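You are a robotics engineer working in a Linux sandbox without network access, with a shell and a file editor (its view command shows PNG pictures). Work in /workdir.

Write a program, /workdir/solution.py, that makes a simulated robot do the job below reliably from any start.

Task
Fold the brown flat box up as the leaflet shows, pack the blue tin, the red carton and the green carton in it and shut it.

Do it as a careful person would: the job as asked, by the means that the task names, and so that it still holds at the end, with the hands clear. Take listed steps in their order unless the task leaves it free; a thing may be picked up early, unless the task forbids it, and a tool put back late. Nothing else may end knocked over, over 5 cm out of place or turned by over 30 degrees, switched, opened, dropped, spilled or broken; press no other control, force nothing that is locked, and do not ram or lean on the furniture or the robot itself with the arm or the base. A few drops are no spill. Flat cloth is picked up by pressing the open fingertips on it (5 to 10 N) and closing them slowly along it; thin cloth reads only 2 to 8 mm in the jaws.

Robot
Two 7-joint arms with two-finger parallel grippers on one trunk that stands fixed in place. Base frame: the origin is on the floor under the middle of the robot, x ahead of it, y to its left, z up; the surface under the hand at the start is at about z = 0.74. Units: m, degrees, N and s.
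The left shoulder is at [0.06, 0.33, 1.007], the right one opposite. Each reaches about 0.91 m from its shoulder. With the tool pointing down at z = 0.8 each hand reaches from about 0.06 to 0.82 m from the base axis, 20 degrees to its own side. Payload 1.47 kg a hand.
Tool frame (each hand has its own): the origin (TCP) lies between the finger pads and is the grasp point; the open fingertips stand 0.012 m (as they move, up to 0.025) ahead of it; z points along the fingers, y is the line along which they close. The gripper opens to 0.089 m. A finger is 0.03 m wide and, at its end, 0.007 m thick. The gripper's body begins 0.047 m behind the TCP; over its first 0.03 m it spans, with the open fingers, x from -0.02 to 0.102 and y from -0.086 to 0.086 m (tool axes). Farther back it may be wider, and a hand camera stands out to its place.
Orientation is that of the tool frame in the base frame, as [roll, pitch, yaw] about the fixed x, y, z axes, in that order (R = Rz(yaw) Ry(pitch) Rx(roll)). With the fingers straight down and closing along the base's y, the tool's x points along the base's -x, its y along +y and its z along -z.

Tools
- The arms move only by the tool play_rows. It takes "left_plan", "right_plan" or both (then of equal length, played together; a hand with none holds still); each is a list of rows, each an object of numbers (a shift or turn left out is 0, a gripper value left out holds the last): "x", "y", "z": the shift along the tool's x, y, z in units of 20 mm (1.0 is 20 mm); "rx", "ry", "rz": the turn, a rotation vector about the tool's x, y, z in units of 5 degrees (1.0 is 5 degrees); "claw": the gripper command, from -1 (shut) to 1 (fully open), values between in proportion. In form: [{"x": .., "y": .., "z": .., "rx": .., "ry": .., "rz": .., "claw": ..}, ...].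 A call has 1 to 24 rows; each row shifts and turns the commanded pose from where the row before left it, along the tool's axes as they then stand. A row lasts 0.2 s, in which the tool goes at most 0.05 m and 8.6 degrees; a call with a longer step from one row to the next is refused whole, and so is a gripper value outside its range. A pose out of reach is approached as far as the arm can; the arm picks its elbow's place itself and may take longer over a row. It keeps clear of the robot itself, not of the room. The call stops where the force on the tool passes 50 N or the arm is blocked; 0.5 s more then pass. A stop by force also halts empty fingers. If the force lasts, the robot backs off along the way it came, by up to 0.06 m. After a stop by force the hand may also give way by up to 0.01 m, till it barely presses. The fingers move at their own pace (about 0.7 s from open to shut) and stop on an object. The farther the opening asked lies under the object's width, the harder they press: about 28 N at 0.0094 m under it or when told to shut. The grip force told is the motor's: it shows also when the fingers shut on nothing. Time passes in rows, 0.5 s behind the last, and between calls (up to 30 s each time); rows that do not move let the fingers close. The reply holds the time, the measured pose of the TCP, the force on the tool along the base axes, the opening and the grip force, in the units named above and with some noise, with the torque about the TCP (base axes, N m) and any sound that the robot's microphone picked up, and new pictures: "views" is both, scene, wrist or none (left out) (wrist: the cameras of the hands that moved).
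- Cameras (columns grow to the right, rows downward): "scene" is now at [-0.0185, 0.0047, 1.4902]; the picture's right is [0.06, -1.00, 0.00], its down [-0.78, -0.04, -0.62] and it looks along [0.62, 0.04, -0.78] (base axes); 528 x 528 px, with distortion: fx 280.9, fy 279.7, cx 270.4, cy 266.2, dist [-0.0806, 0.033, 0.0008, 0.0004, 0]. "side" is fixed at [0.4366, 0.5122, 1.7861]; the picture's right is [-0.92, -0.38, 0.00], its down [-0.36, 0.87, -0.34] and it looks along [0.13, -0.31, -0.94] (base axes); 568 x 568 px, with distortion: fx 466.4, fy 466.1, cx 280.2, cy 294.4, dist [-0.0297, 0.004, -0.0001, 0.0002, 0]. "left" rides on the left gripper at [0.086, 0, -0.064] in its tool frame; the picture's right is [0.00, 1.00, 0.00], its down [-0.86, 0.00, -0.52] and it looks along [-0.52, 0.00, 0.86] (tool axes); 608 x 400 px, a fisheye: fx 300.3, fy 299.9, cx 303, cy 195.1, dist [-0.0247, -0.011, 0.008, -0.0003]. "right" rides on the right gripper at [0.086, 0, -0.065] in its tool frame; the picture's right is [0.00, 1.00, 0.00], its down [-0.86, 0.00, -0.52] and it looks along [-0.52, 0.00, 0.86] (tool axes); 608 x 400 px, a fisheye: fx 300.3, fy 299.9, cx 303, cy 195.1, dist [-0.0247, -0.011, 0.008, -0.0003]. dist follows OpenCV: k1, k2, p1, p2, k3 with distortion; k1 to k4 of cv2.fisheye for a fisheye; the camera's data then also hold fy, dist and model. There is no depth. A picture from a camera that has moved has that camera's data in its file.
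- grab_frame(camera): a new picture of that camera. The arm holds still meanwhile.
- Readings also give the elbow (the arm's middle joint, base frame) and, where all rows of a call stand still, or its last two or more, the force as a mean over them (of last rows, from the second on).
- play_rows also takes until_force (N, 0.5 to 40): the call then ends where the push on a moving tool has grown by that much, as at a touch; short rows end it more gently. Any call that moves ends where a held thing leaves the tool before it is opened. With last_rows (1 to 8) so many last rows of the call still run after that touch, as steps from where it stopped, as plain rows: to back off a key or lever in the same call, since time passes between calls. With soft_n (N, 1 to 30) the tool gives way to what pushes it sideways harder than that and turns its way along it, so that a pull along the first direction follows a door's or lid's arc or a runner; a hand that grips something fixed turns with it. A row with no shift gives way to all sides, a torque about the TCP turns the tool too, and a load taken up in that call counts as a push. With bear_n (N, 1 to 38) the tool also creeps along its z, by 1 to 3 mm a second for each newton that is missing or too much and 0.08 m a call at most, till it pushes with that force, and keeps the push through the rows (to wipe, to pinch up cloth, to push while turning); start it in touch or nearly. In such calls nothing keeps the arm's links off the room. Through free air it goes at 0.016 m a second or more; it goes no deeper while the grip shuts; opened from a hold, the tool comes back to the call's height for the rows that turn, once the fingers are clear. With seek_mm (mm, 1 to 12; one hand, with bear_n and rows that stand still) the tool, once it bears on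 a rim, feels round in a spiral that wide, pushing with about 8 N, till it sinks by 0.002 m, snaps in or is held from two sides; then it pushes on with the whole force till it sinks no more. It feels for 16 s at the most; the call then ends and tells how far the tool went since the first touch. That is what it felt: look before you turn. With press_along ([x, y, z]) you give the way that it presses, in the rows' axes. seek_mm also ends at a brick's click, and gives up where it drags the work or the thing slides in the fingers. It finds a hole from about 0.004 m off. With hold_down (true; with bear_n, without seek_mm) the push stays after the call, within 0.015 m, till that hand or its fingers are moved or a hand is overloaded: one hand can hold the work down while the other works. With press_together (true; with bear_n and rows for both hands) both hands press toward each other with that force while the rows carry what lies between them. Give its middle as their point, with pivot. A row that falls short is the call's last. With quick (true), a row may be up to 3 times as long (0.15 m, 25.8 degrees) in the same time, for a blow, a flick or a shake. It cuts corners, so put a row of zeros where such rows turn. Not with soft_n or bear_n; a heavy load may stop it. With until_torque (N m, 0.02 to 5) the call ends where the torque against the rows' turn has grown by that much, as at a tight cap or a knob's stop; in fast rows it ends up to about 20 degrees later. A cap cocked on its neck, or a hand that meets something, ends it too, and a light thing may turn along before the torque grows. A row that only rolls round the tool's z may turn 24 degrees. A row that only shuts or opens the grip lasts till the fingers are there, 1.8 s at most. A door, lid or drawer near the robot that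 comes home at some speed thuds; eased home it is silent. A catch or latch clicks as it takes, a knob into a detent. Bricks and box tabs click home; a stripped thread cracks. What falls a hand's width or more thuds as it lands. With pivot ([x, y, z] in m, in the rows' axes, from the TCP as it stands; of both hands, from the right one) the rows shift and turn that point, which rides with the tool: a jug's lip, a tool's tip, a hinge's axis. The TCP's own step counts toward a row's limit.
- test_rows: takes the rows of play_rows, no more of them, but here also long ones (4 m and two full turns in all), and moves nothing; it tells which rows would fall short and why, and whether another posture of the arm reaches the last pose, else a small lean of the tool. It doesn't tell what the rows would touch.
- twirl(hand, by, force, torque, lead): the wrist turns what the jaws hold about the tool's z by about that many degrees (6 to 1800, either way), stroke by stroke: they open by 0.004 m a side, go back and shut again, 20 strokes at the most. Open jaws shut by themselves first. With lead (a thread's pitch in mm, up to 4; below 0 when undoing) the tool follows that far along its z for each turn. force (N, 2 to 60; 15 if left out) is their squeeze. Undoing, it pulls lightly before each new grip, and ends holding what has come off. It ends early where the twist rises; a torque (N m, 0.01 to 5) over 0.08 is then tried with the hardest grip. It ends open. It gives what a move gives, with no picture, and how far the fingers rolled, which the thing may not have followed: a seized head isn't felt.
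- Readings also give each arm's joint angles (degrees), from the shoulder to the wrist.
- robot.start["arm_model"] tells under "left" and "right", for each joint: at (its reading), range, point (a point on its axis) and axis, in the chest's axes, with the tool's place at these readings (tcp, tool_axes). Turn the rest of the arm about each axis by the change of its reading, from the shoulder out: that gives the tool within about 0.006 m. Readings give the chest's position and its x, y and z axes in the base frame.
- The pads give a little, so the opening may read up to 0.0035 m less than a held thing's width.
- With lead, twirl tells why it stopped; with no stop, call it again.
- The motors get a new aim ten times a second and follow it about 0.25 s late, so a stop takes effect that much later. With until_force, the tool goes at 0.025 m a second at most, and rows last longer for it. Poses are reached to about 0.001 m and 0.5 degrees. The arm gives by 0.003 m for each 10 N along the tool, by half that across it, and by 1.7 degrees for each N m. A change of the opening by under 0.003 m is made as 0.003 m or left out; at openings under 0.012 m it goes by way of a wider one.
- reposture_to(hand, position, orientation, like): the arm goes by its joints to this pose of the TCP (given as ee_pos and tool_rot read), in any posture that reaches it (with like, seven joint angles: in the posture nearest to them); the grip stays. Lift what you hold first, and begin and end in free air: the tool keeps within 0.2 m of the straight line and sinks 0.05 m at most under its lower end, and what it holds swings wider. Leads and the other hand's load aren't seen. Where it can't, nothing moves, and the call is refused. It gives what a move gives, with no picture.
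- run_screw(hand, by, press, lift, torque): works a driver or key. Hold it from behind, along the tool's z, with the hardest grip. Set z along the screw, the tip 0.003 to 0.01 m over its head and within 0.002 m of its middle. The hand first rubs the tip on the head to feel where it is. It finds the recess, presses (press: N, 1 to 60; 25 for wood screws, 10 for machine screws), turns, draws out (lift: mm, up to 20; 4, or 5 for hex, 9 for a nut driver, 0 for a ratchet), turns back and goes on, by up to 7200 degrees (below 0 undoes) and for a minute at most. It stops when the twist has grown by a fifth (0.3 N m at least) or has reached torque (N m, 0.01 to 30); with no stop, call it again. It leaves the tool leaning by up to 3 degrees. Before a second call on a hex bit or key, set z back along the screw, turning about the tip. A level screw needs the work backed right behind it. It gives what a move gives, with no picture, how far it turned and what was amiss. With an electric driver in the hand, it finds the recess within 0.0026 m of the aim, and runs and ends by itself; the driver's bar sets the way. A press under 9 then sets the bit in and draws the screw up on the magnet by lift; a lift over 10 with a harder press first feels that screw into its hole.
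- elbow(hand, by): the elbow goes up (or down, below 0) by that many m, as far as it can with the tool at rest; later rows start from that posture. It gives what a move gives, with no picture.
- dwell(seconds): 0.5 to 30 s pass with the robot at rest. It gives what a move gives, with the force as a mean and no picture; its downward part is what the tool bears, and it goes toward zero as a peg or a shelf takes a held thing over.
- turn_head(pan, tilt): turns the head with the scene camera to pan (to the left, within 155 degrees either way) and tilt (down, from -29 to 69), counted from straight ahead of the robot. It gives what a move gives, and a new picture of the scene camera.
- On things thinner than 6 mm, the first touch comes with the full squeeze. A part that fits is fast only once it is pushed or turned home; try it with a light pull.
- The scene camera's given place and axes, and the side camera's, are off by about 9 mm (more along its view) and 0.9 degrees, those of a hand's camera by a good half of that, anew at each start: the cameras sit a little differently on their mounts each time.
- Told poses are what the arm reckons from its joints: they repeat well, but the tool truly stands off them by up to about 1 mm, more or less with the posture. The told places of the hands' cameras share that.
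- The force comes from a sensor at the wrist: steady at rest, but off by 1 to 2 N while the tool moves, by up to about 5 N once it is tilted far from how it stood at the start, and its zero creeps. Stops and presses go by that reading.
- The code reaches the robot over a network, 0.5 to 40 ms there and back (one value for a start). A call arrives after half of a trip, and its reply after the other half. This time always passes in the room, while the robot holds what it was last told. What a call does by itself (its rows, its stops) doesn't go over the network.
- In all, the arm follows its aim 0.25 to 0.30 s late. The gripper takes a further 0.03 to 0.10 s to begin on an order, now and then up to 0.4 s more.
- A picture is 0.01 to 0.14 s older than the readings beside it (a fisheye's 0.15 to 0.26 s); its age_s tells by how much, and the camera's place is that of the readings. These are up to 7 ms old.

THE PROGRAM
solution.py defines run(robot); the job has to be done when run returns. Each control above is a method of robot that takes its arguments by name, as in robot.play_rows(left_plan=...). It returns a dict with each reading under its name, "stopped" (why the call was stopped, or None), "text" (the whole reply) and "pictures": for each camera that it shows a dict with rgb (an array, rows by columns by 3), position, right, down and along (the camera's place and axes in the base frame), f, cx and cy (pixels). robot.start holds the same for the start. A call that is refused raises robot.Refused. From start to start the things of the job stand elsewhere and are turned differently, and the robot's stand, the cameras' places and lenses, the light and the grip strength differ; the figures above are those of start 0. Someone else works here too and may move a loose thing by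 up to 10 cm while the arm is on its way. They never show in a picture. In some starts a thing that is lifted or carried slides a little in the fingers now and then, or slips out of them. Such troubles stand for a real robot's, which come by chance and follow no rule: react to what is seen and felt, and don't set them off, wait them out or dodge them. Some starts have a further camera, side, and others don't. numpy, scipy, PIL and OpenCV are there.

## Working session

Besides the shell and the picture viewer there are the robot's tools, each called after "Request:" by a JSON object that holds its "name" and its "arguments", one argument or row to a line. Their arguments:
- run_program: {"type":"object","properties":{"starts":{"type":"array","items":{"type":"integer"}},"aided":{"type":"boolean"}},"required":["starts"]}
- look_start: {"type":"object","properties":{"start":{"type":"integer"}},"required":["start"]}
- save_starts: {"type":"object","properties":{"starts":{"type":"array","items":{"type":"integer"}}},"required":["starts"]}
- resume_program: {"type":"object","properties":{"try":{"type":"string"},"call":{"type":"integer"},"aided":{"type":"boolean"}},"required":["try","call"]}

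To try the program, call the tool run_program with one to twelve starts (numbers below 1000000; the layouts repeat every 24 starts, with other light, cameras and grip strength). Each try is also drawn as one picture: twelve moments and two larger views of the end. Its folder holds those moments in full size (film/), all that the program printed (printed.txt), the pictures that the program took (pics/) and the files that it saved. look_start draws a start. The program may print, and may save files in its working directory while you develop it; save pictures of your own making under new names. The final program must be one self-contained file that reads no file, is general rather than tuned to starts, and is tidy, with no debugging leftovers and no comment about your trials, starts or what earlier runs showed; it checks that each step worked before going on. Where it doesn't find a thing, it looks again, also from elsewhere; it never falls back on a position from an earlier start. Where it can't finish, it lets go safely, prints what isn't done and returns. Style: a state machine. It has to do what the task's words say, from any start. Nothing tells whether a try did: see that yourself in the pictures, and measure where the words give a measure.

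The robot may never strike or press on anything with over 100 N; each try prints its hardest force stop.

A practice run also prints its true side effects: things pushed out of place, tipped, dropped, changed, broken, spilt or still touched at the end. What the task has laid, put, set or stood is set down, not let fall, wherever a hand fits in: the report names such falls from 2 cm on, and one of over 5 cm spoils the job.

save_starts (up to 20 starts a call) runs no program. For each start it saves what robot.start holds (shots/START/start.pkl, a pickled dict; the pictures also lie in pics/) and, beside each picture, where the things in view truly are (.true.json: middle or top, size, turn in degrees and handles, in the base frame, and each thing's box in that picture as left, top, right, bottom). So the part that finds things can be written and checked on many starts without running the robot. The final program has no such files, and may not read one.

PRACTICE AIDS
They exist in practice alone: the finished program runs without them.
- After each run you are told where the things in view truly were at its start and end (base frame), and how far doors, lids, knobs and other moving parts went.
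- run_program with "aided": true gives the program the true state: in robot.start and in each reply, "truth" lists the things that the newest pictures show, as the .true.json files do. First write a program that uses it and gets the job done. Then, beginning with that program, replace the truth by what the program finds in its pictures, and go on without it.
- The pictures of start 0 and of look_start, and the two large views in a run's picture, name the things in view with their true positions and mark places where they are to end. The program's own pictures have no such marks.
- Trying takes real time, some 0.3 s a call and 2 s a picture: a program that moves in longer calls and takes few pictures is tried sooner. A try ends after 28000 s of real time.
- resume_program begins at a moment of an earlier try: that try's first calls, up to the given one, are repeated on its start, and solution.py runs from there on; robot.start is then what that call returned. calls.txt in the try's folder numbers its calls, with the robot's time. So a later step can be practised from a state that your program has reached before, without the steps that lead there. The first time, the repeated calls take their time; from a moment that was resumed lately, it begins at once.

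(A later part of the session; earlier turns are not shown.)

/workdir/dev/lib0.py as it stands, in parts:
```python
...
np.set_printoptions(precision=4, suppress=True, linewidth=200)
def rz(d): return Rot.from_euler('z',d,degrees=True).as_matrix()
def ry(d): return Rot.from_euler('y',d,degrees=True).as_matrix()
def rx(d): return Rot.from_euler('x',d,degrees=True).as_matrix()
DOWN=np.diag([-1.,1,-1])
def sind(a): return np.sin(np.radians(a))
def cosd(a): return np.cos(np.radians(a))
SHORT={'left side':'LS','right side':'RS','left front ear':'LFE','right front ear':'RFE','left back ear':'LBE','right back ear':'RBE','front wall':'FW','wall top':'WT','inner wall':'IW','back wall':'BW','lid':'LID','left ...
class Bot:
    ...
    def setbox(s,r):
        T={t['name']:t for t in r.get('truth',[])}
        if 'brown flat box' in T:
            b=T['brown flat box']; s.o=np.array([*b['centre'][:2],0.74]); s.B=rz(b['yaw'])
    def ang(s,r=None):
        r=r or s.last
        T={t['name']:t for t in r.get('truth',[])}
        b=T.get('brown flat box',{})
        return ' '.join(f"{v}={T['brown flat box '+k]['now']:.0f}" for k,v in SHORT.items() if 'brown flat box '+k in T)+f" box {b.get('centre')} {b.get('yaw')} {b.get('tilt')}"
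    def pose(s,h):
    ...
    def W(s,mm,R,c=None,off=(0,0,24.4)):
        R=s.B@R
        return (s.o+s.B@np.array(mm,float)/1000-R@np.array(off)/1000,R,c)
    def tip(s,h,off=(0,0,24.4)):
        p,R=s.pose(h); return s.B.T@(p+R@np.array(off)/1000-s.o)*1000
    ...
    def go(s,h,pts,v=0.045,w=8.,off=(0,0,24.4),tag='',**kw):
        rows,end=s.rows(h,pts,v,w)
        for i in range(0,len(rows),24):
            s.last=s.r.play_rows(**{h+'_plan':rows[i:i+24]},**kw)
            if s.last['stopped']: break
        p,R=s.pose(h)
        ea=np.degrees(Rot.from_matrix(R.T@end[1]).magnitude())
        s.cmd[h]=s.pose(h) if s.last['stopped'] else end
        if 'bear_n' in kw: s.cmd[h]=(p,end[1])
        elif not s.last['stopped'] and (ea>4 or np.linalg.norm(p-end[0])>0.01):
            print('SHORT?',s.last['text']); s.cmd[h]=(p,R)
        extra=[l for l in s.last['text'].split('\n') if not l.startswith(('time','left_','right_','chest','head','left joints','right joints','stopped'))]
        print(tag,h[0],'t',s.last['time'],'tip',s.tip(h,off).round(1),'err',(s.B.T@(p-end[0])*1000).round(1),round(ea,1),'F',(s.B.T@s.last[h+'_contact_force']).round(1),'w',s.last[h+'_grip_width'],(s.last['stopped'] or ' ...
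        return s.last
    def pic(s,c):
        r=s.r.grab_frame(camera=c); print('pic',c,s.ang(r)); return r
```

```bash
cd /workdir; python3 - <<'E'
s=open('dev/lib0.py').read()
s=s.replace("def rz(d)","_LOG=open('log.txt','w')\ndef print(*a):\n    _LOG.write(' '.join(str(x) for x in a)+'\\n'); _LOG.flush()\ndef rz(d)",1)
s=s.replace("""for k,v in SHORT.items() if 'brown flat box '+k in T)+f" box {b.get('centre')} {b.get('yaw')} {b.get('tilt')}\"""","""for k,v in SHORT.items() if 'brown flat box '+k in T and abs(T['brown flat box '+k]['now'])>0.6)+(f" box {((np.array(b['centre'])-s.o)*1000).round().astype(int).tolist()} {b.get('yaw')} {b.get('tilt')}" if b else '')""")
s=s.replace("(s.last['stopped'] or '')[:70]","(s.last['stopped'] or '').replace('the force on the tool ','').replace('stopped in ','')[:40]")
open('dev/lib0.py','w').write(s)
E
cat > dev/p3.py <<'E'
def run(robot):
    b=Bot(robot); W=b.W
    Rr=rx(30)@DOWN
    b.go('left',[W([-175,30,60],DOWN,-1)])
    b.go('right',[W([30,-40,100],Rr,-1),W([30,-40,14],Rr)])
    b.go('right',[W([30,-40,-5],Rr)],v=0.003,until_force=3)
    t=b.tip('right')
    b.go('right',[W(t-[0,0,8],Rr)])
    o=(-15,0,24.4)
    z0=1.3
    b.go('left',[W([-155,30,6],DOWN,off=o)],off=o)
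    b.go('left',[W([-155,30,z0],DOWN,off=o)],off=o)
    for x in (-151,-149.5,-148,-146.5):
        b.go('left',[W([x,30,z0],DOWN,off=o)],off=o)
    r=146.5-101.5
    def arc(a): return W([-101.5-r*cosd(a),30,z0+r*sind(a)],DOWN,off=o)
    a0=0
    for a in (4,10,20,30):
        b.go('left',[arc(x) for x in np.linspace(a0,a,4)[1:]],off=o,tag=f'arc{a}'); a0=a
    b.pic('left')
    t=b.tip('left',o)
    b.go('left',[W(t+[-15,0,0],DOWN,off=o)],off=o,tag='rel')
    b.last=robot.dwell(seconds=3); print(b.ang())
E
cat dev/lib0.py dev/p3.py > solution.py; cat > L <<'E'
#!/bin/bash
# show the log of the newest run (or run N)
if [ -n "$1" ]; then D=$(ls -d /workdir/runs/$1_*); else D=$(ls -d /workdir/runs/* | tail -1); fi
cat $(find $D -name log.txt) | cut -c1-${2:-240}
E
chmod +x L
```

```text
(no output)
```

Request:
{"name": "run_program", "arguments": {
  "starts": [16],
  "aided": true
}}

```text
start 16: the program ran to its end; ended at 20 s after 17 calls; force stops 0; side effects: parcel is still touched; picture: runs/006_start16/film.png
truly, at the start (base frame, m): brown flat box middle [0.449, 0.211, 0.741], turned 0.0 degrees; blue tin middle [0.43, -0.228, 0.755], turned -11.0 degrees; brown flat box inside top [0.449, 0.213, 0.743], turned 0.0 degrees; red carton middle [0.449, -0.146, 0.756], turned -16.0 degrees; green carton middle [0.467, -0.07, 0.755], turned -16.0 degrees; goods board middle [0.448, -0.152, 0.743], turned -13.0 degrees; brown flat box left side middle [0.323, 0.211, 0.741], turned to 0.0 degrees (shut 90.0, open 0.0); brown flat box front wall middle [0.449, 0.105, 0.741], turned to -0.0 degrees (shut 90.0, open 0.0); brown flat box back wall middle [0.449, 0.317, 0.741], turned to -0.0 degrees (shut 90.0, open 0.0); brown flat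 box wall top middle [0.449, 0.078, 0.741], turned to -0.0 degrees (shut 90.0, open 0.0); brown flat box left front ear middle [0.323, 0.104, 0.741], turned to -0.0 degrees (shut 90.0, open 0.0); brown flat box left back ear middle [0.324, 0.316, 0.741], turned to 0.0 degrees (shut 90.0, open 0.0); brown flat box inner wall middle [0.449, 0.051, 0.741], turned to 0.0 degrees (shut 90.0, open 0.0); brown flat box right side middle [0.575, 0.211, 0.741], turned to 0.0 degrees (shut 90.0, open 0.0); brown flat box right front ear middle [0.574, 0.103, 0.741], turned to -0.0 degrees (shut 90.0, open 0.0); brown flat box right back ear middle [0.574, 0.316, 0.741], turned to 0.0 degrees (shut 90.0, open 0.0)
truly, at the end (base frame, m): brown flat box middle [0.45, 0.213, 0.741], turned 0.0 degrees; blue tin middle [0.43, -0.228, 0.755], turned -11.0 degrees; brown flat box inside top [0.45, 0.214, 0.743], turned 0.0 degrees; red carton middle [0.449, -0.146, 0.756], turned -16.0 degrees; green carton middle [0.467, -0.07, 0.755], turned -16.0 degrees; brown flat box front wall middle [0.45, 0.107, 0.741], turned to 0.0 degrees (shut 90.0, open 0.0); brown flat box left side middle [0.325, 0.213, 0.742], turned to 1.3 degrees (shut 90.0, open 0.0); brown flat box wall top middle [0.45, 0.079, 0.742], turned to -0.0 degrees (shut 90.0, open 0.0); brown flat box left back ear middle [0.325, 0.318, 0.742], turned to 0.0 degrees (shut 90.0, open 0.0); brown flat box right side middle [0.576, 0.212, 0.742], turned to 0.0 degrees (shut 90.0, open 0.0); brown flat box right front ear middle [0.576, 0.105, 0.742], turned to 0.0 degrees (shut 90.0, open 0.0); brown flat box inner wall middle [0.45, 0.053, 0.742], turned to -0.0 degrees (shut 90.0, open 0.0); brown flat box left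 front ear middle [0.325, 0.105, 0.742], turned to 0.0 degrees (shut 90.0, open 0.0); brown flat box back wall middle [0.45, 0.318, 0.741], turned to 0.0 degrees (shut 90.0, open 0.0); brown flat box right back ear middle [0.576, 0.318, 0.742], turned to 0.0 degrees (shut 90.0, open 0.0); brown flat box left lid wing middle [0.335, 0.422, 0.742], turned to 0.0 degrees (shut 90.0, open 0.0)
truly, parts that move: brown flat box left side turns from 90 (shut) to 0 (open) degrees: 0 at the start, 0 to 1.8 on the way, 1.3 at the end; brown flat box front wall turns from 90 (shut) to 0 (open) degrees: -0 at the start, -0 to -0 on the way, 0 at the end; brown flat box back wall turns from 90 (shut) to 0 (open) degrees: -0 at the start, -0 to -0 on the way, 0 at the end; brown flat box wall top turns from 90 (shut) to 0 (open) degrees: -0 at the start, -0 to -0 on the way, -0 at the end; brown flat box left front ear turns from 90 (shut) to 0 (open) degrees: -0 at the start, -0 to -0 on the way, 0 at the end; brown flat box left back ear turns from 90 (shut) to 0 (open) degrees: 0 at the start, 0 to 0 on the way, 0 at the end; brown flat box inner wall turns from 90 (shut) to 0 (open) degrees: 0 at the start, 0 to 0 on the way, -0 at the end; brown flat box right side turns from 90 (shut) to 0 (open) degrees: 0 at the start, 0 to 0 on the way, 0 at the end
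```

```bash
cd /workdir; ./L
```

```text
 l t 1.8 tip [-175.3   30.6   59.7] err [-0.3  0.6 -0.3] 0.1 F [-0.3  0.1 -0.2] w 0.0   |  box [0, 0, 1] 0.0 0
 r t 4.5 tip [ 29.6 -40.1  13.8] err [-0.4  0.  -0.1] 0.2 F [-0.1 -0.2 -0.2] w 0.0   |  box [0, 0, 1] 0.0 0
 r t 6.1 tip [ 30.7 -40.1   6.1] err [ 0.7  0.  11.2] 0.2 F [ 0.3 -0.1  0.3] w 0.0 row 5 (right hand): changed by as much a  |  box [0, 0, 1] 0.0 0
 r t 6.9 tip [ 31.2 -39.2   4.9] err [0.4 0.7 6.6] 0.7 F [-2.  -3.   9.9] w 0.0   |  box [0, 1, 1] 0.0 0
 l t 7.8 tip [-155.4   30.8    5.9] err [-0.3  0.8  0. ] 0.2 F [ 0.1 -0.3  0.3] w 0.0   |  box [0, 1, 1] 0.0 0
 l t 8.6 tip [-155.7   30.6    1.7] err [-0.7  0.6  0.4] 0.1 F [-0.2  0.   0.2] w 0.0   |  box [0, 1, 1] 0.0 0
 l t 9.3 tip [-151.3   30.3    1.6] err [-0.3  0.3  0.3] 0.1 F [ 0.6 -0.2  0.5] w 0.0   |  box [0, 1, 1] 0.0 0
 l t 10.1 tip [-150.2   30.3    1.2] err [-0.7  0.3 -0.1] 0.1 F [-0.2 -0.1  0. ] w 0.0   |  box [1, 1, 1] 0.0 0
 l t 10.8 tip [-148.6   30.1    1.2] err [-0.6  0.1 -0.1] 0.1 F [-0.6 -0.2  0.2] w 0.0   |  box [1, 1, 1] 0.0 0
 l t 11.6 tip [-148.4   30.6    1. ] err [-1.8  0.6 -0.2] 0.3 F [-3.   0.1  0.7] w 0.0   |  box [1, 1, 1] 0.0 0
arc4 l t 12.7 tip [-148.    30.8    3.9] err [-1.5  0.8 -0.4] 0.2 F [-2.8  0.   0.1] w 0.0   | LS=2 box [1, 1, 1] 0.0 0
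arc10 l t 13.9 tip [-146.4   30.     9.1] err [-0.6  0.  -0. ] 0.0 F [-0.2  0.  -0.2] w 0.0   | LS=1 box [1, 2, 1] 0.0 0
arc20 l t 15.0 tip [-144.5   30.4   16.9] err [-0.7  0.4  0.2] 0.0 F [ 0.   0.  -0.1] w 0.0   | LS=1 box [1, 2, 1] 0.0 0
arc30 l t 16.2 tip [-140.7   30.5   23.9] err [-0.2  0.5  0.1] 0.1 F [-0.2  0.1 -0.2] w 0.0   | LS=1 box [1, 2, 1] 0.0 0
pic left LS=1 box [1, 2, 1] 0.0 0
rel l t 16.9 tip [-155.6   30.7   24.1] err [0.1 0.2 0.2] 0.1 F [0.3 0.  0.2] w 0.0   | LS=1 box [1, 2, 1] 0.0 0
LS=1 box [1, 2, 1] 0.0 0
```

```bash
cd /workdir; sed -i "s/\['now'\]:.0f}/['now']:.1f}/" dev/lib0.py
cat > dev/p4.py <<'E'
def run(robot):
    b=Bot(robot); W=b.W
    Rr=DOWN
    b.go('left',[W([-175,30,60],DOWN,-1)])
    b.go('right',[W([50,-50,100],Rr,-1),W([50,-50,10],Rr)])
    b.go('right',[W([50,-50,-4],Rr)],v=0.004)
    def trial(name,R,c,o,pre,z0,rise):
        print('==',name)
        b.setbox(b.last)
        b.go('left',[W([-160,30,30],R,c,off=o)]*2+[W([-153,30,8],R,off=o),W([-153,30,z0],R,off=o),W([-153,30,z0],R,off=o)],off=o)
        r=48-pre
        def arc(a): return W([-101.5-r*cosd(a),30,z0+r*sind(a)],R,off=o)
        b.go('left',[arc(0)],v=0.003,off=o)
        a0=0
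        for a in rise:
            b.go('left',[arc(x) for x in np.linspace(a0,a,4)[1:]],off=o,tag=f'arc{a}'); a0=a
        t=b.tip('left',o)
        b.go('left',[W(t+[-15,0,0],R,off=o)],off=o,tag='rel')
        b.go('left',[W([-155,30,55],R,off=o),W([-135,30,50],R,off=o),W([-140,30,15],R,off=o),W([-140,30,2.5],R,off=o)],off=o,tag='flat')
        b.go('left',[W([-160,30,30],R,off=o)],off=o)
    trial('narrow',DOWN,-1,(-15,0,24.4),5,1.0,(3,8,20))
    R=rz(90)@DOWN
    trial('outer',R,-1,(0,-6,24.4),3,1.0,(3,8,20))
    trial('outer',R,-1,(0,-6,24.4),6,1.0,(3,8,20))
    R=ry(-3)@rz(90)@DOWN
    trial('pad',R,1,(0,44.5,12.1),3,1.2,(3,8,20))
    trial('pad',R,1,(0,44.5,12.1),6,1.2,(3,8,20))
E
cat dev/lib0.py dev/p4.py > solution.py
```

```text
(no output)
```

Request:
{"name": "run_program", "arguments": {
  "starts": [16],
  "aided": true
}}

```text
start 16: the program ran to its end; ended at 55 s after 43 calls; force stops 0; side effects: parcel is still touched; picture: runs/007_start16/film.png
truly, at the start (base frame, m): brown flat box middle [0.449, 0.211, 0.741], turned 0.0 degrees; blue tin middle [0.43, -0.228, 0.755], turned -11.0 degrees; brown flat box inside top [0.449, 0.213, 0.743], turned 0.0 degrees; red carton middle [0.449, -0.146, 0.756], turned -16.0 degrees; green carton middle [0.467, -0.07, 0.755], turned -16.0 degrees; goods board middle [0.448, -0.152, 0.743], turned -13.0 degrees; brown flat box left side middle [0.323, 0.211, 0.741], turned to 0.0 degrees (shut 90.0, open 0.0); brown flat box front wall middle [0.449, 0.105, 0.741], turned to -0.0 degrees (shut 90.0, open 0.0); brown flat box back wall middle [0.449, 0.317, 0.741], turned to -0.0 degrees (shut 90.0, open 0.0); brown flat box wall top middle [0.449, 0.078, 0.741],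 turned to -0.0 degrees (shut 90.0, open 0.0); brown flat box left front ear middle [0.323, 0.104, 0.741], turned to -0.0 degrees (shut 90.0, open 0.0); brown flat box left back ear middle [0.324, 0.316, 0.741], turned to 0.0 degrees (shut 90.0, open 0.0); brown flat box inner wall middle [0.449, 0.051, 0.741], turned to 0.0 degrees (shut 90.0, open 0.0); brown flat box right side middle [0.575, 0.211, 0.741], turned to 0.0 degrees (shut 90.0, open 0.0); brown flat box right front ear middle [0.574, 0.103, 0.741], turned to -0.0 degrees (shut 90.0, open 0.0); brown flat box right back ear middle [0.574, 0.316, 0.741], turned to 0.0 degrees (shut 90.0, open 0.0)
truly, at the end (base frame, m): brown flat box middle [0.451, 0.213, 0.741], turned 0.0 degrees; blue tin middle [0.43, -0.228, 0.755], turned -11.0 degrees; brown flat box inside top [0.451, 0.214, 0.743], turned 0.0 degrees; red carton middle [0.449, -0.146, 0.756], turned -16.0 degrees; green carton middle [0.467, -0.07, 0.755], turned -16.0 degrees; brown flat box left side middle [0.325, 0.214, 0.741], turned to -0.0 degrees (shut 90.0, open 0.0); brown flat box front wall middle [0.45, 0.107, 0.741], turned to 0.0 degrees (shut 90.0, open 0.0); brown flat box left back ear middle [0.326, 0.319, 0.742], turned to 0.2 degrees (shut 90.0, open 0.0); brown flat box right side middle [0.577, 0.212, 0.742], turned to 0.0 degrees (shut 90.0, open 0.0); brown flat box right front ear middle [0.576, 0.104, 0.742], turned to 0.0 degrees (shut 90.0, open 0.0); brown flat box wall top middle [0.45, 0.08, 0.742], turned to -0.0 degrees (shut 90.0, open 0.0); brown flat box inner wall middle [0.45, 0.053, 0.742], turned to -0.0 degrees (shut 90.0, open 0.0); brown flat box left front ear middle [0.325, 0.106, 0.742], turned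 to 0.1 degrees (shut 90.0, open 0.0); brown flat box back wall middle [0.452, 0.318, 0.741], turned to 0.0 degrees (shut 90.0, open 0.0); brown flat box right back ear middle [0.577, 0.317, 0.742], turned to 0.0 degrees (shut 90.0, open 0.0); brown flat box left lid wing middle [0.337, 0.423, 0.742], turned to 0.0 degrees (shut 90.0, open 0.0)
truly, parts that move: brown flat box left side turns from 90 (shut) to 0 (open) degrees: 0 at the start, -0.1 to 2.1 on the way, -0 at the end; brown flat box front wall turns from 90 (shut) to 0 (open) degrees: -0 at the start, -0 to -0 on the way, 0 at the end; brown flat box back wall turns from 90 (shut) to 0 (open) degrees: -0 at the start, -0 to -0 on the way, 0 at the end; brown flat box wall top turns from 90 (shut) to 0 (open) degrees: -0 at the start, -0 to -0 on the way, -0 at the end; brown flat box left front ear turns from 90 (shut) to 0 (open) degrees: -0 at the start, -0 to 0.1 on the way, 0.1 at the end; brown flat box left back ear turns from 90 (shut) to 0 (open) degrees: 0 at the start, 0 to 0.2 on the way, 0.2 at the end; brown flat box inner wall turns from 90 (shut) to 0 (open) degrees: 0 at the start, 0 to 0 on the way, -0 at the end; brown flat box right side turns from 90 (shut) to 0 (open) degrees: 0 at the start, 0 to 0 on the way, 0 at the end
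```

```bash
cd /workdir; ./L
```

```text
 l t 1.8 tip [-175.3   30.6   59.7] err [-0.3  0.6 -0.3] 0.1 F [-0.3  0.1 -0.2] w 0.0   |  box [0, 0, 1] 0.0 0
 r t 5.2 tip [ 49.9 -49.7  11.1] err [-0.1  0.3  1.1] 0.1 F [0.1 0.1 0. ] w 0.0   |  box [0, 0, 1] 0.0 0
 r t 6.5 tip [ 52.3 -48.5   3.7] err [2.3 1.4 7.7] 0.2 F [-1.8 -2.4  9.7] w 0.0   |  box [0, 1, 1] 0.0 0
== narrow
 l t 8.1 tip [-153.1   30.7    1. ] err [-0.1  0.7  0. ] 0.1 F [-0.1  0.   0.2] w 0.0   |  box [1, 0, 1] 0.0 0
 l t 9.2 tip [-147.7   31.6    0.2] err [-3.   1.5 -0.7] 0.5 F [-4.4  0.5  1.1] w 0.0   |  box [2, 0, 1] 0.0 0
arc3 l t 10.4 tip [-147.6   31.6    1.8] err [-2.9  1.5 -1.3] 0.6 F [-3.6  1.4 -0.9] w 0.0   | LS=2.1 box [2, 0, 1] 0.0 0
arc8 l t 11.7 tip [-144.    30.3    6.8] err [ 0.1  0.3 -0.2] 0.1 F [-0.3  0.1 -0.1] w 0.0   | LS=1.1 box [2, 1, 1] 0.0 0
arc20 l t 12.9 tip [-142.4   30.2   15.6] err [-0.5  0.2 -0.1] 0.1 F [ 0.  -0.1  0.1] w 0.0   | LS=1.1 box [2, 1, 1] 0.0 0
rel l t 13.6 tip [-157.9   30.9   15. ] err [-0.5  0.7 -0.6] 0.0 F [-0.1  0.1  0.2] w 0.0   | LS=1.1 box [2, 1, 1] 0.0 0
flat l t 15.0 tip [-140.1   29.7    3.1] err [-0.1 -0.3  0.6] 0.1 F [0.1 0.1 1.5] w 0.0   |  box [2, 1, 1] 0.0 0
 l t 15.7 tip [-160.3   30.5   29.6] err [-0.3  0.5 -0.4] 0.1 F [-0.2 -0.1 -0.2] w 0.0   |  box [2, 1, 1] 0.0 0
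== outer
 l t 19.5 tip [-153.2   29.4    1.5] err [-0.2 -0.5  0.5] 0.3 F [0.1 0.1 0.1] w 0.0   |  box [0, 0, 1] 0.0 0
 l t 20.6 tip [-147.2   30.2    2.5] err [-0.6  0.3  1.5] 0.4 F [-2.6 -0.7  4.4] w 0.0   |  box [0, 0, 1] 0.0 0
arc3 l t 21.8 tip [-146.5   30.4    3.1] err [-0.1  0.5 -0.3] 0.3 F [0.1 0.1 0.4] w 0.0   |  box [0, 0, 1] 0.0 0
arc8 l t 22.9 tip [-146.    30.1    7.6] err [0.1 0.2 0.3] 0.4 F [-0.3  0.2  0.1] w 0.0   |  box [0, 0, 1] 0.0 0
arc20 l t 24.1 tip [-143.2   30.2   16.5] err [0.6 0.3 0.1] 0.3 F [-0.2  0.3  0. ] w 0.0   |  box [0, 0, 1] 0.0 0
rel l t 24.8 tip [-158.3   29.8   16.5] err [-0.1 -0.3  0. ] 0.3 F [0.1 0.2 0.1] w 0.0   |  box [0, 0, 1] 0.0 0
flat l t 26.2 tip [-139.7   30.3    3. ] err [0.4 0.4 0.5] 0.3 F [0.2 1.  2.3] w 0.0   |  box [0, 0, 1] 0.0 0
 l t 26.9 tip [-160.7   30.    29.9] err [-0.7  0.1 -0.1] 0.3 F [-0.1  0.   0. ] w 0.0   |  box [0, 0, 1] 0.0 0
== outer
 l t 28.5 tip [-153.3   30.5    0.6] err [-0.3  0.6 -0.4] 0.3 F [-0.1  0.1  0.2] w 0.0   |  box [0, 0, 1] 0.0 0
 l t 29.9 tip [-144.2   29.3    2.7] err [-0.6 -0.6  1.7] 0.4 F [-3.9  0.2  6.9] w 0.0   |  box [0, 0, 1] 0.0 0
arc3 l t 31.0 tip [-143.9   29.8    3. ] err [-0.5 -0.1 -0.2] 0.3 F [0.  0.1 0.1] w 0.0   |  box [0, 0, 1] 0.0 0
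arc8 l t 32.1 tip [-143.3   30.     6.6] err [-0.2  0.1 -0.2] 0.3 F [-0.1  0.3  0. ] w 0.0   |  box [0, 0, 1] 0.0 0
arc20 l t 33.3 tip [-140.8   29.8   15. ] err [ 0.2 -0.1 -0.4] 0.3 F [-0.1  0.1  0. ] w 0.0   |  box [0, 0, 1] 0.0 0
rel l t 34.0 tip [-156.1   29.7   14.2] err [-0.3  0.  -0.8] 0.3 F [-0.1  0.3  0. ] w 0.0   |  box [0, 0, 1] 0.0 0
flat l t 35.4 tip [-139.7   29.5    3. ] err [ 0.3 -0.4  0.5] 0.2 F [-0.3 -0.2  2.7] w 0.0   |  box [0, 0, 1] 0.0 0
 l t 36.1 tip [-160.4   29.6   29.1] err [-0.4 -0.3 -0.9] 0.3 F [-0.1  0.  -0.1] w 0.0   |  box [0, 0, 1] 0.0 0
== pad
 l t 37.9 tip [-152.9   29.8    1. ] err [ 0.1 -0.1 -0.2] 0.1 F [-0.2  0.   0.3] w 0.0889   |  box [0, 0, 1] 0.0 0
 l t 39.1 tip [-147.4   29.8    2.8] err [-0.8 -0.1  1.3] 0.4 F [-2.7  0.1  4.6] w 0.0889   |  box [0, 0, 1] 0.0 0
arc3 l t 40.2 tip [-146.8   29.6    3.5] err [-0.4 -0.3 -0.2] 0.2 F [-0.4  0.2  0.8] w 0.0889   |  box [0, 0, 1] 0.0 0
arc8 l t 41.5 tip [-146.    29.6    6.9] err [ 0.1 -0.3 -0.7] 0.2 F [-0.8 -0.3 -0.6] w 0.0889   |  box [0, 0, 1] 0.0 0
arc20 l t 42.6 tip [-144.2   29.7   16.6] err [-0.4 -0.2 -0. ] 0.1 F [ 0.1 -0.1  0.1] w 0.0889   |  box [0, 0, 1] 0.0 0
rel l t 43.4 tip [-158.6   29.4   17. ] err [ 0.6 -0.2  0.5] 0.2 F [ 0.1 -0.1  0. ] w 0.0889   |  box [0, 0, 1] 0.0 0
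flat l t 44.8 tip [-139.8   29.8    3.2] err [ 0.3 -0.1  0.6] 0.2 F [-0.6 -0.6  2.6] w 0.0889   |  box [0, 0, 1] 0.0 0
 l t 45.7 tip [-160.3   29.7   29.2] err [-0.3 -0.2 -0.7] 0.2 F [ 0.   0.1 -0.1] w 0.0889   |  box [0, 0, 1] 0.0 0
== pad
 l t 47.2 tip [-153.1   29.9    1.6] err [-0.1  0.   0.4] 0.1 F [0.  0.  0.1] w 0.0889   |  box [0, 0, 1] 0.0 0
 l t 48.6 tip [-145.4   29.7    3. ] err [-1.7 -0.2  1.4] 0.6 F [-3.4 -0.2  5.4] w 0.0892   |  box [0, 0, 1] 0.0 0
arc3 l t 49.7 tip [-143.1   29.4    3.4] err [ 0.3 -0.5 -0.1] 0.2 F [ 0.5 -0.2  1.3] w 0.0889   |  box [0, 0, 1] 0.0 0
arc8 l t 50.9 tip [-142.7   29.6    7. ] err [ 0.4 -0.3 -0.1] 0.2 F [-0.1 -0.1  0.1] w 0.0889   |  box [0, 0, 1] 0.0 0
arc20 l t 52.0 tip [-140.4   29.7   15.8] err [ 0.6 -0.2  0.2] 0.2 F [-0.1 -0.1  0.1] w 0.0889   |  box [0, 0, 1] 0.0 0
rel l t 52.8 tip [-155.3   29.5   15.9] err [ 0.1 -0.1  0.1] 0.1 F [ 0.2 -0.1  0. ] w 0.0889   |  box [0, 0, 1] 0.0 0
flat l t 54.1 tip [-139.6   29.8    3.3] err [ 0.4 -0.1  0.7] 0.2 F [0.8 0.6 2.1] w 0.0889   |  box [0, 0, 1] 0.0 0
 l t 54.9 tip [-160.3   30.1   29.5] err [-0.3  0.1 -0.4] 0.1 F [0.1 0.3 0.2] w 0.0889   |  box [0, 0, 1] 0.0 0
```

```bash
cd /workdir
cat > dev/p5.py <<'E'
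def run(robot):
    b=Bot(robot); W=b.W
    var=0 if b.o[0]>0.44 else 1
    Rr=DOWN
    b.go('left',[W([-175,30,60],DOWN,-1)])
    b.go('right',[W([0,-65,100],Rr,-1),W([0,-65,10],Rr)])
    b.go('right',[W([0,-65,-14],Rr)],v=0.005)
    def trial(name,R,c,o,pre,z0,rise,Y=50):
        print('==',name)
        b.setbox(b.last)
        b.go('left',[W([-160,Y,30],R,c,off=o)]*2+[W([-153,Y,8],R,off=o),W([-153,Y,z0],R,off=o),W([-153,Y,z0],R,off=o)],off=o)
        def arc(a): return W([-101.5-(48-pre)*cosd(a),Y,z0+(48-pre)*sind(a)],R,off=o)
        b.go('left',[arc(0)],v=0.003,off=o)
        a0=0
        for a in rise:
            b.go('left',[arc(x) for x in np.linspace(a0,a,3)[1:]],off=o,tag=f'arc{a}'); a0=a
        t=b.tip('left',o)
        b.go('left',[W(t+[-15,0,0],R,off=o)],off=o,tag='rel')
    if var==0: trial('narrow',DOWN,-1,(-15,0,24.4),10,0.6,(2,4,6,9,13,18,25,35))
    else: trial('pad',ry(-3)@rz(90)@DOWN,1,(0,44.5,12.1),10,-1.0,(3,5,7,10,13,18,25,35))
E
cat dev/lib0.py dev/p5.py > solution.py
```

```text
(no output)
```

Request:
{"name": "run_program", "arguments": {
  "starts": [16,17],
  "aided": true
}}

```text
start 16: the program ran to its end; ended at 18 s after 14 calls; force stops 0; side effects: parcel is still touched; picture: runs/008_start16/film.png
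truly, at the start (base frame, m): brown flat box middle [0.449, 0.211, 0.741], turned 0.0 degrees; blue tin middle [0.43, -0.228, 0.755], turned -11.0 degrees; brown flat box inside top [0.449, 0.213, 0.743], turned 0.0 degrees; red carton middle [0.449, -0.146, 0.756], turned -16.0 degrees; green carton middle [0.467, -0.07, 0.755], turned -16.0 degrees; goods board middle [0.448, -0.152, 0.743], turned -13.0 degrees; brown flat box left side middle [0.323, 0.211, 0.741], turned to 0.0 degrees (shut 90.0, open 0.0); brown flat box front wall middle [0.449, 0.105, 0.741], turned to -0.0 degrees (shut 90.0, open 0.0); brown flat box back wall middle [0.449, 0.317, 0.741], turned to -0.0 degrees (shut 90.0, open 0.0); brown flat box wall top middle [0.449, 0.078, 0.741], turned to -0.0 degrees (shut 90.0, open 0.0); brown flat box left front ear middle [0.323, 0.104, 0.741], turned to -0.0 degrees (shut 90.0, open 0.0); brown flat box left back ear middle [0.324, 0.316, 0.741], turned to 0.0 degrees (shut 90.0, open 0.0); brown flat box inner wall middle [0.449, 0.051, 0.741], turned to 0.0 degrees (shut 90.0, open 0.0); brown flat box right side middle [0.575, 0.211, 0.741], turned to 0.0 degrees (shut 90.0, open 0.0); brown flat box right front ear middle [0.574, 0.103, 0.741], turned to -0.0 degrees (shut 90.0, open 0.0); brown flat box right back ear middle [0.574, 0.316, 0.741], turned to 0.0 degrees (shut 90.0, open 0.0)
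truly, at the end (base frame, m): brown flat box middle [0.455, 0.214, 0.741], turned -1.0 degrees; blue tin middle [0.43, -0.228, 0.755], turned -11.0 degrees; brown flat box inside top [0.455, 0.216, 0.743], turned -1.0 degrees; red carton middle [0.449, -0.146, 0.756], turned -16.0 degrees; green carton middle [0.467, -0.07, 0.755], turned -16.0 degrees; brown flat box front wall middle [0.453, 0.108, 0.742], turned to 0.0 degrees (shut 90.0, open 0.0); brown flat box wall top middle [0.453, 0.081, 0.742], turned to -0.0 degrees (shut 90.0, open 0.0); brown flat box left side middle [0.33, 0.216, 0.742], turned to 0.4 degrees (shut 90.0, open 0.0); brown flat box left back ear middle [0.332, 0.322, 0.742], turned to 0.0 degrees (shut 90.0, open 0.0); brown flat box inner wall middle [0.452, 0.054, 0.742], turned to -0.0 degrees (shut 90.0, open 0.0); brown flat box right front ear middle [0.579, 0.105, 0.742], turned to 0.0 degrees (shut 90.0, open 0.0); brown flat box left front ear middle [0.328, 0.109, 0.742], turned to 0.0 degrees (shut 90.0, open 0.0); brown flat box right side middle [0.581, 0.212, 0.742], turned to 0.0 degrees (shut 90.0, open 0.0); brown flat box back wall middle [0.457, 0.32, 0.741], turned to 0.0 degrees (shut 90.0, open 0.0); brown flat box left lid wing middle [0.343, 0.426, 0.742], turned to 0.0 degrees (shut 90.0, open 0.0); brown flat box right back ear middle [0.582, 0.317, 0.742], turned to 0.0 degrees (shut 90.0, open 0.0)
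truly, parts that move: brown flat box left side turns from 90 (shut) to 0 (open) degrees: 0 at the start, 0 to 7.6 on the way, 0.4 at the end; brown flat box front wall turns from 90 (shut) to 0 (open) degrees: -0 at the start, -0 to -0 on the way, 0 at the end; brown flat box back wall turns from 90 (shut) to 0 (open) degrees: -0 at the start, -0 to -0 on the way, 0 at the end; brown flat box wall top turns from 90 (shut) to 0 (open) degrees: -0 at the start, -0 to -0 on the way, -0 at the end; brown flat box left front ear turns from 90 (shut) to 0 (open) degrees: -0 at the start, -0 to -0 on the way, 0 at the end; brown flat box left back ear turns from 90 (shut) to 0 (open) degrees: 0 at the start, 0 to 0 on the way, 0 at the end; brown flat box inner wall turns from 90 (shut) to 0 (open) degrees: 0 at the start, 0 to 0 on the way, -0 at the end; brown flat box right side turns from 90 (shut) to 0 (open) degrees: 0 at the start, 0 to 0 on the way, 0 at the end

start 17: the program ran to its end; ended at 20 s after 14 calls; force stops 0; side effects: parcel is still touched; picture: runs/008_start17/film.png
truly, at the start (base frame, m): brown flat box middle [0.425, 0.197, 0.741], turned 0.0 degrees; blue tin middle [0.257, -0.141, 0.755], turned -79.0 degrees; brown flat box inside top [0.425, 0.199, 0.743], turned 0.0 degrees; red carton middle [0.34, -0.128, 0.756], turned -84.0 degrees; green carton middle [0.417, -0.115, 0.755], turned -84.0 degrees; brown flat box back wall middle [0.424, 0.303, 0.741], turned to -0.0 degrees (shut 90.0, open 0.0); brown flat box left side middle [0.299, 0.197, 0.741], turned to 0.0 degrees (shut 90.0, open 0.0); brown flat box front wall middle [0.425, 0.091, 0.741], turned to -0.0 degrees (shut 90.0, open 0.0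); goods board middle [0.334, -0.128, 0.743], turned -81.0 degrees; brown flat box right side middle [0.551, 0.198, 0.741], turned to 0.0 degrees (shut 90.0, open 0.0); brown flat box wall top middle [0.426, 0.064, 0.741], turned to -0.0 degrees (shut 90.0, open 0.0); brown flat box left back ear middle [0.299, 0.302, 0.741], turned to 0.0 degrees (shut 90.0, open 0.0); brown flat box left front ear middle [0.3, 0.089, 0.741], turned to -0.0 degrees (shut 90.0, open 0.0); brown flat box right back ear middle [0.55, 0.303, 0.741], turned to 0.0 degrees (shut 90.0, open 0.0); box leaflet middle [0.691, 0.187, 0.873], turned -99.0 degrees; brown flat box inner wall middle [0.426, 0.037, 0.741], turned to -0.0 degrees (shut 90.0, open 0.0)
truly, at the end (base frame, m): brown flat box middle [0.432, 0.199, 0.741], turned 0.0 degrees; blue tin middle [0.257, -0.141, 0.755], turned -79.0 degrees; brown flat box inside top [0.432, 0.2, 0.743], turned 0.0 degrees; red carton middle [0.34, -0.128, 0.756], turned -84.0 degrees; green carton middle [0.417, -0.115, 0.755], turned -84.0 degrees; brown flat box front wall middle [0.432, 0.093, 0.742], turned to 0.1 degrees (shut 90.0, open 0.0); brown flat box left side middle [0.306, 0.198, 0.742], turned to 0.1 degrees (shut 90.0, open 0.0); brown flat box left back ear middle [0.306, 0.303, 0.742], turned to 0.0 degrees (shut 90.0, open 0.0); brown flat box wall top middle [0.432, 0.066, 0.742], turned to -0.0 degrees (shut 90.0, open 0.0); brown flat box inner wall middle [0.432, 0.039, 0.742], turned to -0.0 degrees (shut 90.0, open 0.0); brown flat box back wall middle [0.431, 0.304, 0.741], turned to 0.0 degrees (shut 90.0, open 0.0); brown flat box right front ear middle [0.558, 0.092, 0.742], turned to 0.0 degrees (shut 90.0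, open 0.0); brown flat box left front ear middle [0.307, 0.091, 0.742], turned to 0.1 degrees (shut 90.0, open 0.0); brown flat box right side middle [0.557, 0.199, 0.742], turned to 0.1 degrees (shut 90.0, open 0.0); brown flat box left lid wing middle [0.315, 0.408, 0.742], turned to 0.0 degrees (shut 90.0, open 0.0); brown flat box lid middle [0.431, 0.405, 0.741], turned to -0.0 degrees (shut 90.0, open 0.0)
truly, parts that move: brown flat box back wall turns from 90 (shut) to 0 (open) degrees: -0 at the start, -0 to -0 on the way, 0 at the end; brown flat box left side turns from 90 (shut) to 0 (open) degrees: 0 at the start, 0 to 1.1 on the way, 0.1 at the end; brown flat box front wall turns from 90 (shut) to 0 (open) degrees: -0 at the start, -0 to 0.1 on the way, 0.1 at the end; brown flat box right side turns from 90 (shut) to 0 (open) degrees: 0 at the start, 0 to 0.1 on the way, 0.1 at the end; brown flat box wall top turns from 90 (shut) to 0 (open) degrees: -0 at the start, -0 to -0 on the way, -0 at the end; brown flat box left back ear turns from 90 (shut) to 0 (open) degrees: 0 at the start, 0 to 0 on the way, 0 at the end; brown flat box left front ear turns from 90 (shut) to 0 (open) degrees: -0 at the start, -0 to 0.1 on the way, 0.1 at the end; brown flat box right back ear turns from 90 (shut) to 0 (open) degrees: 0 at the start, 0 to 0 on the way, 0 at the end
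```

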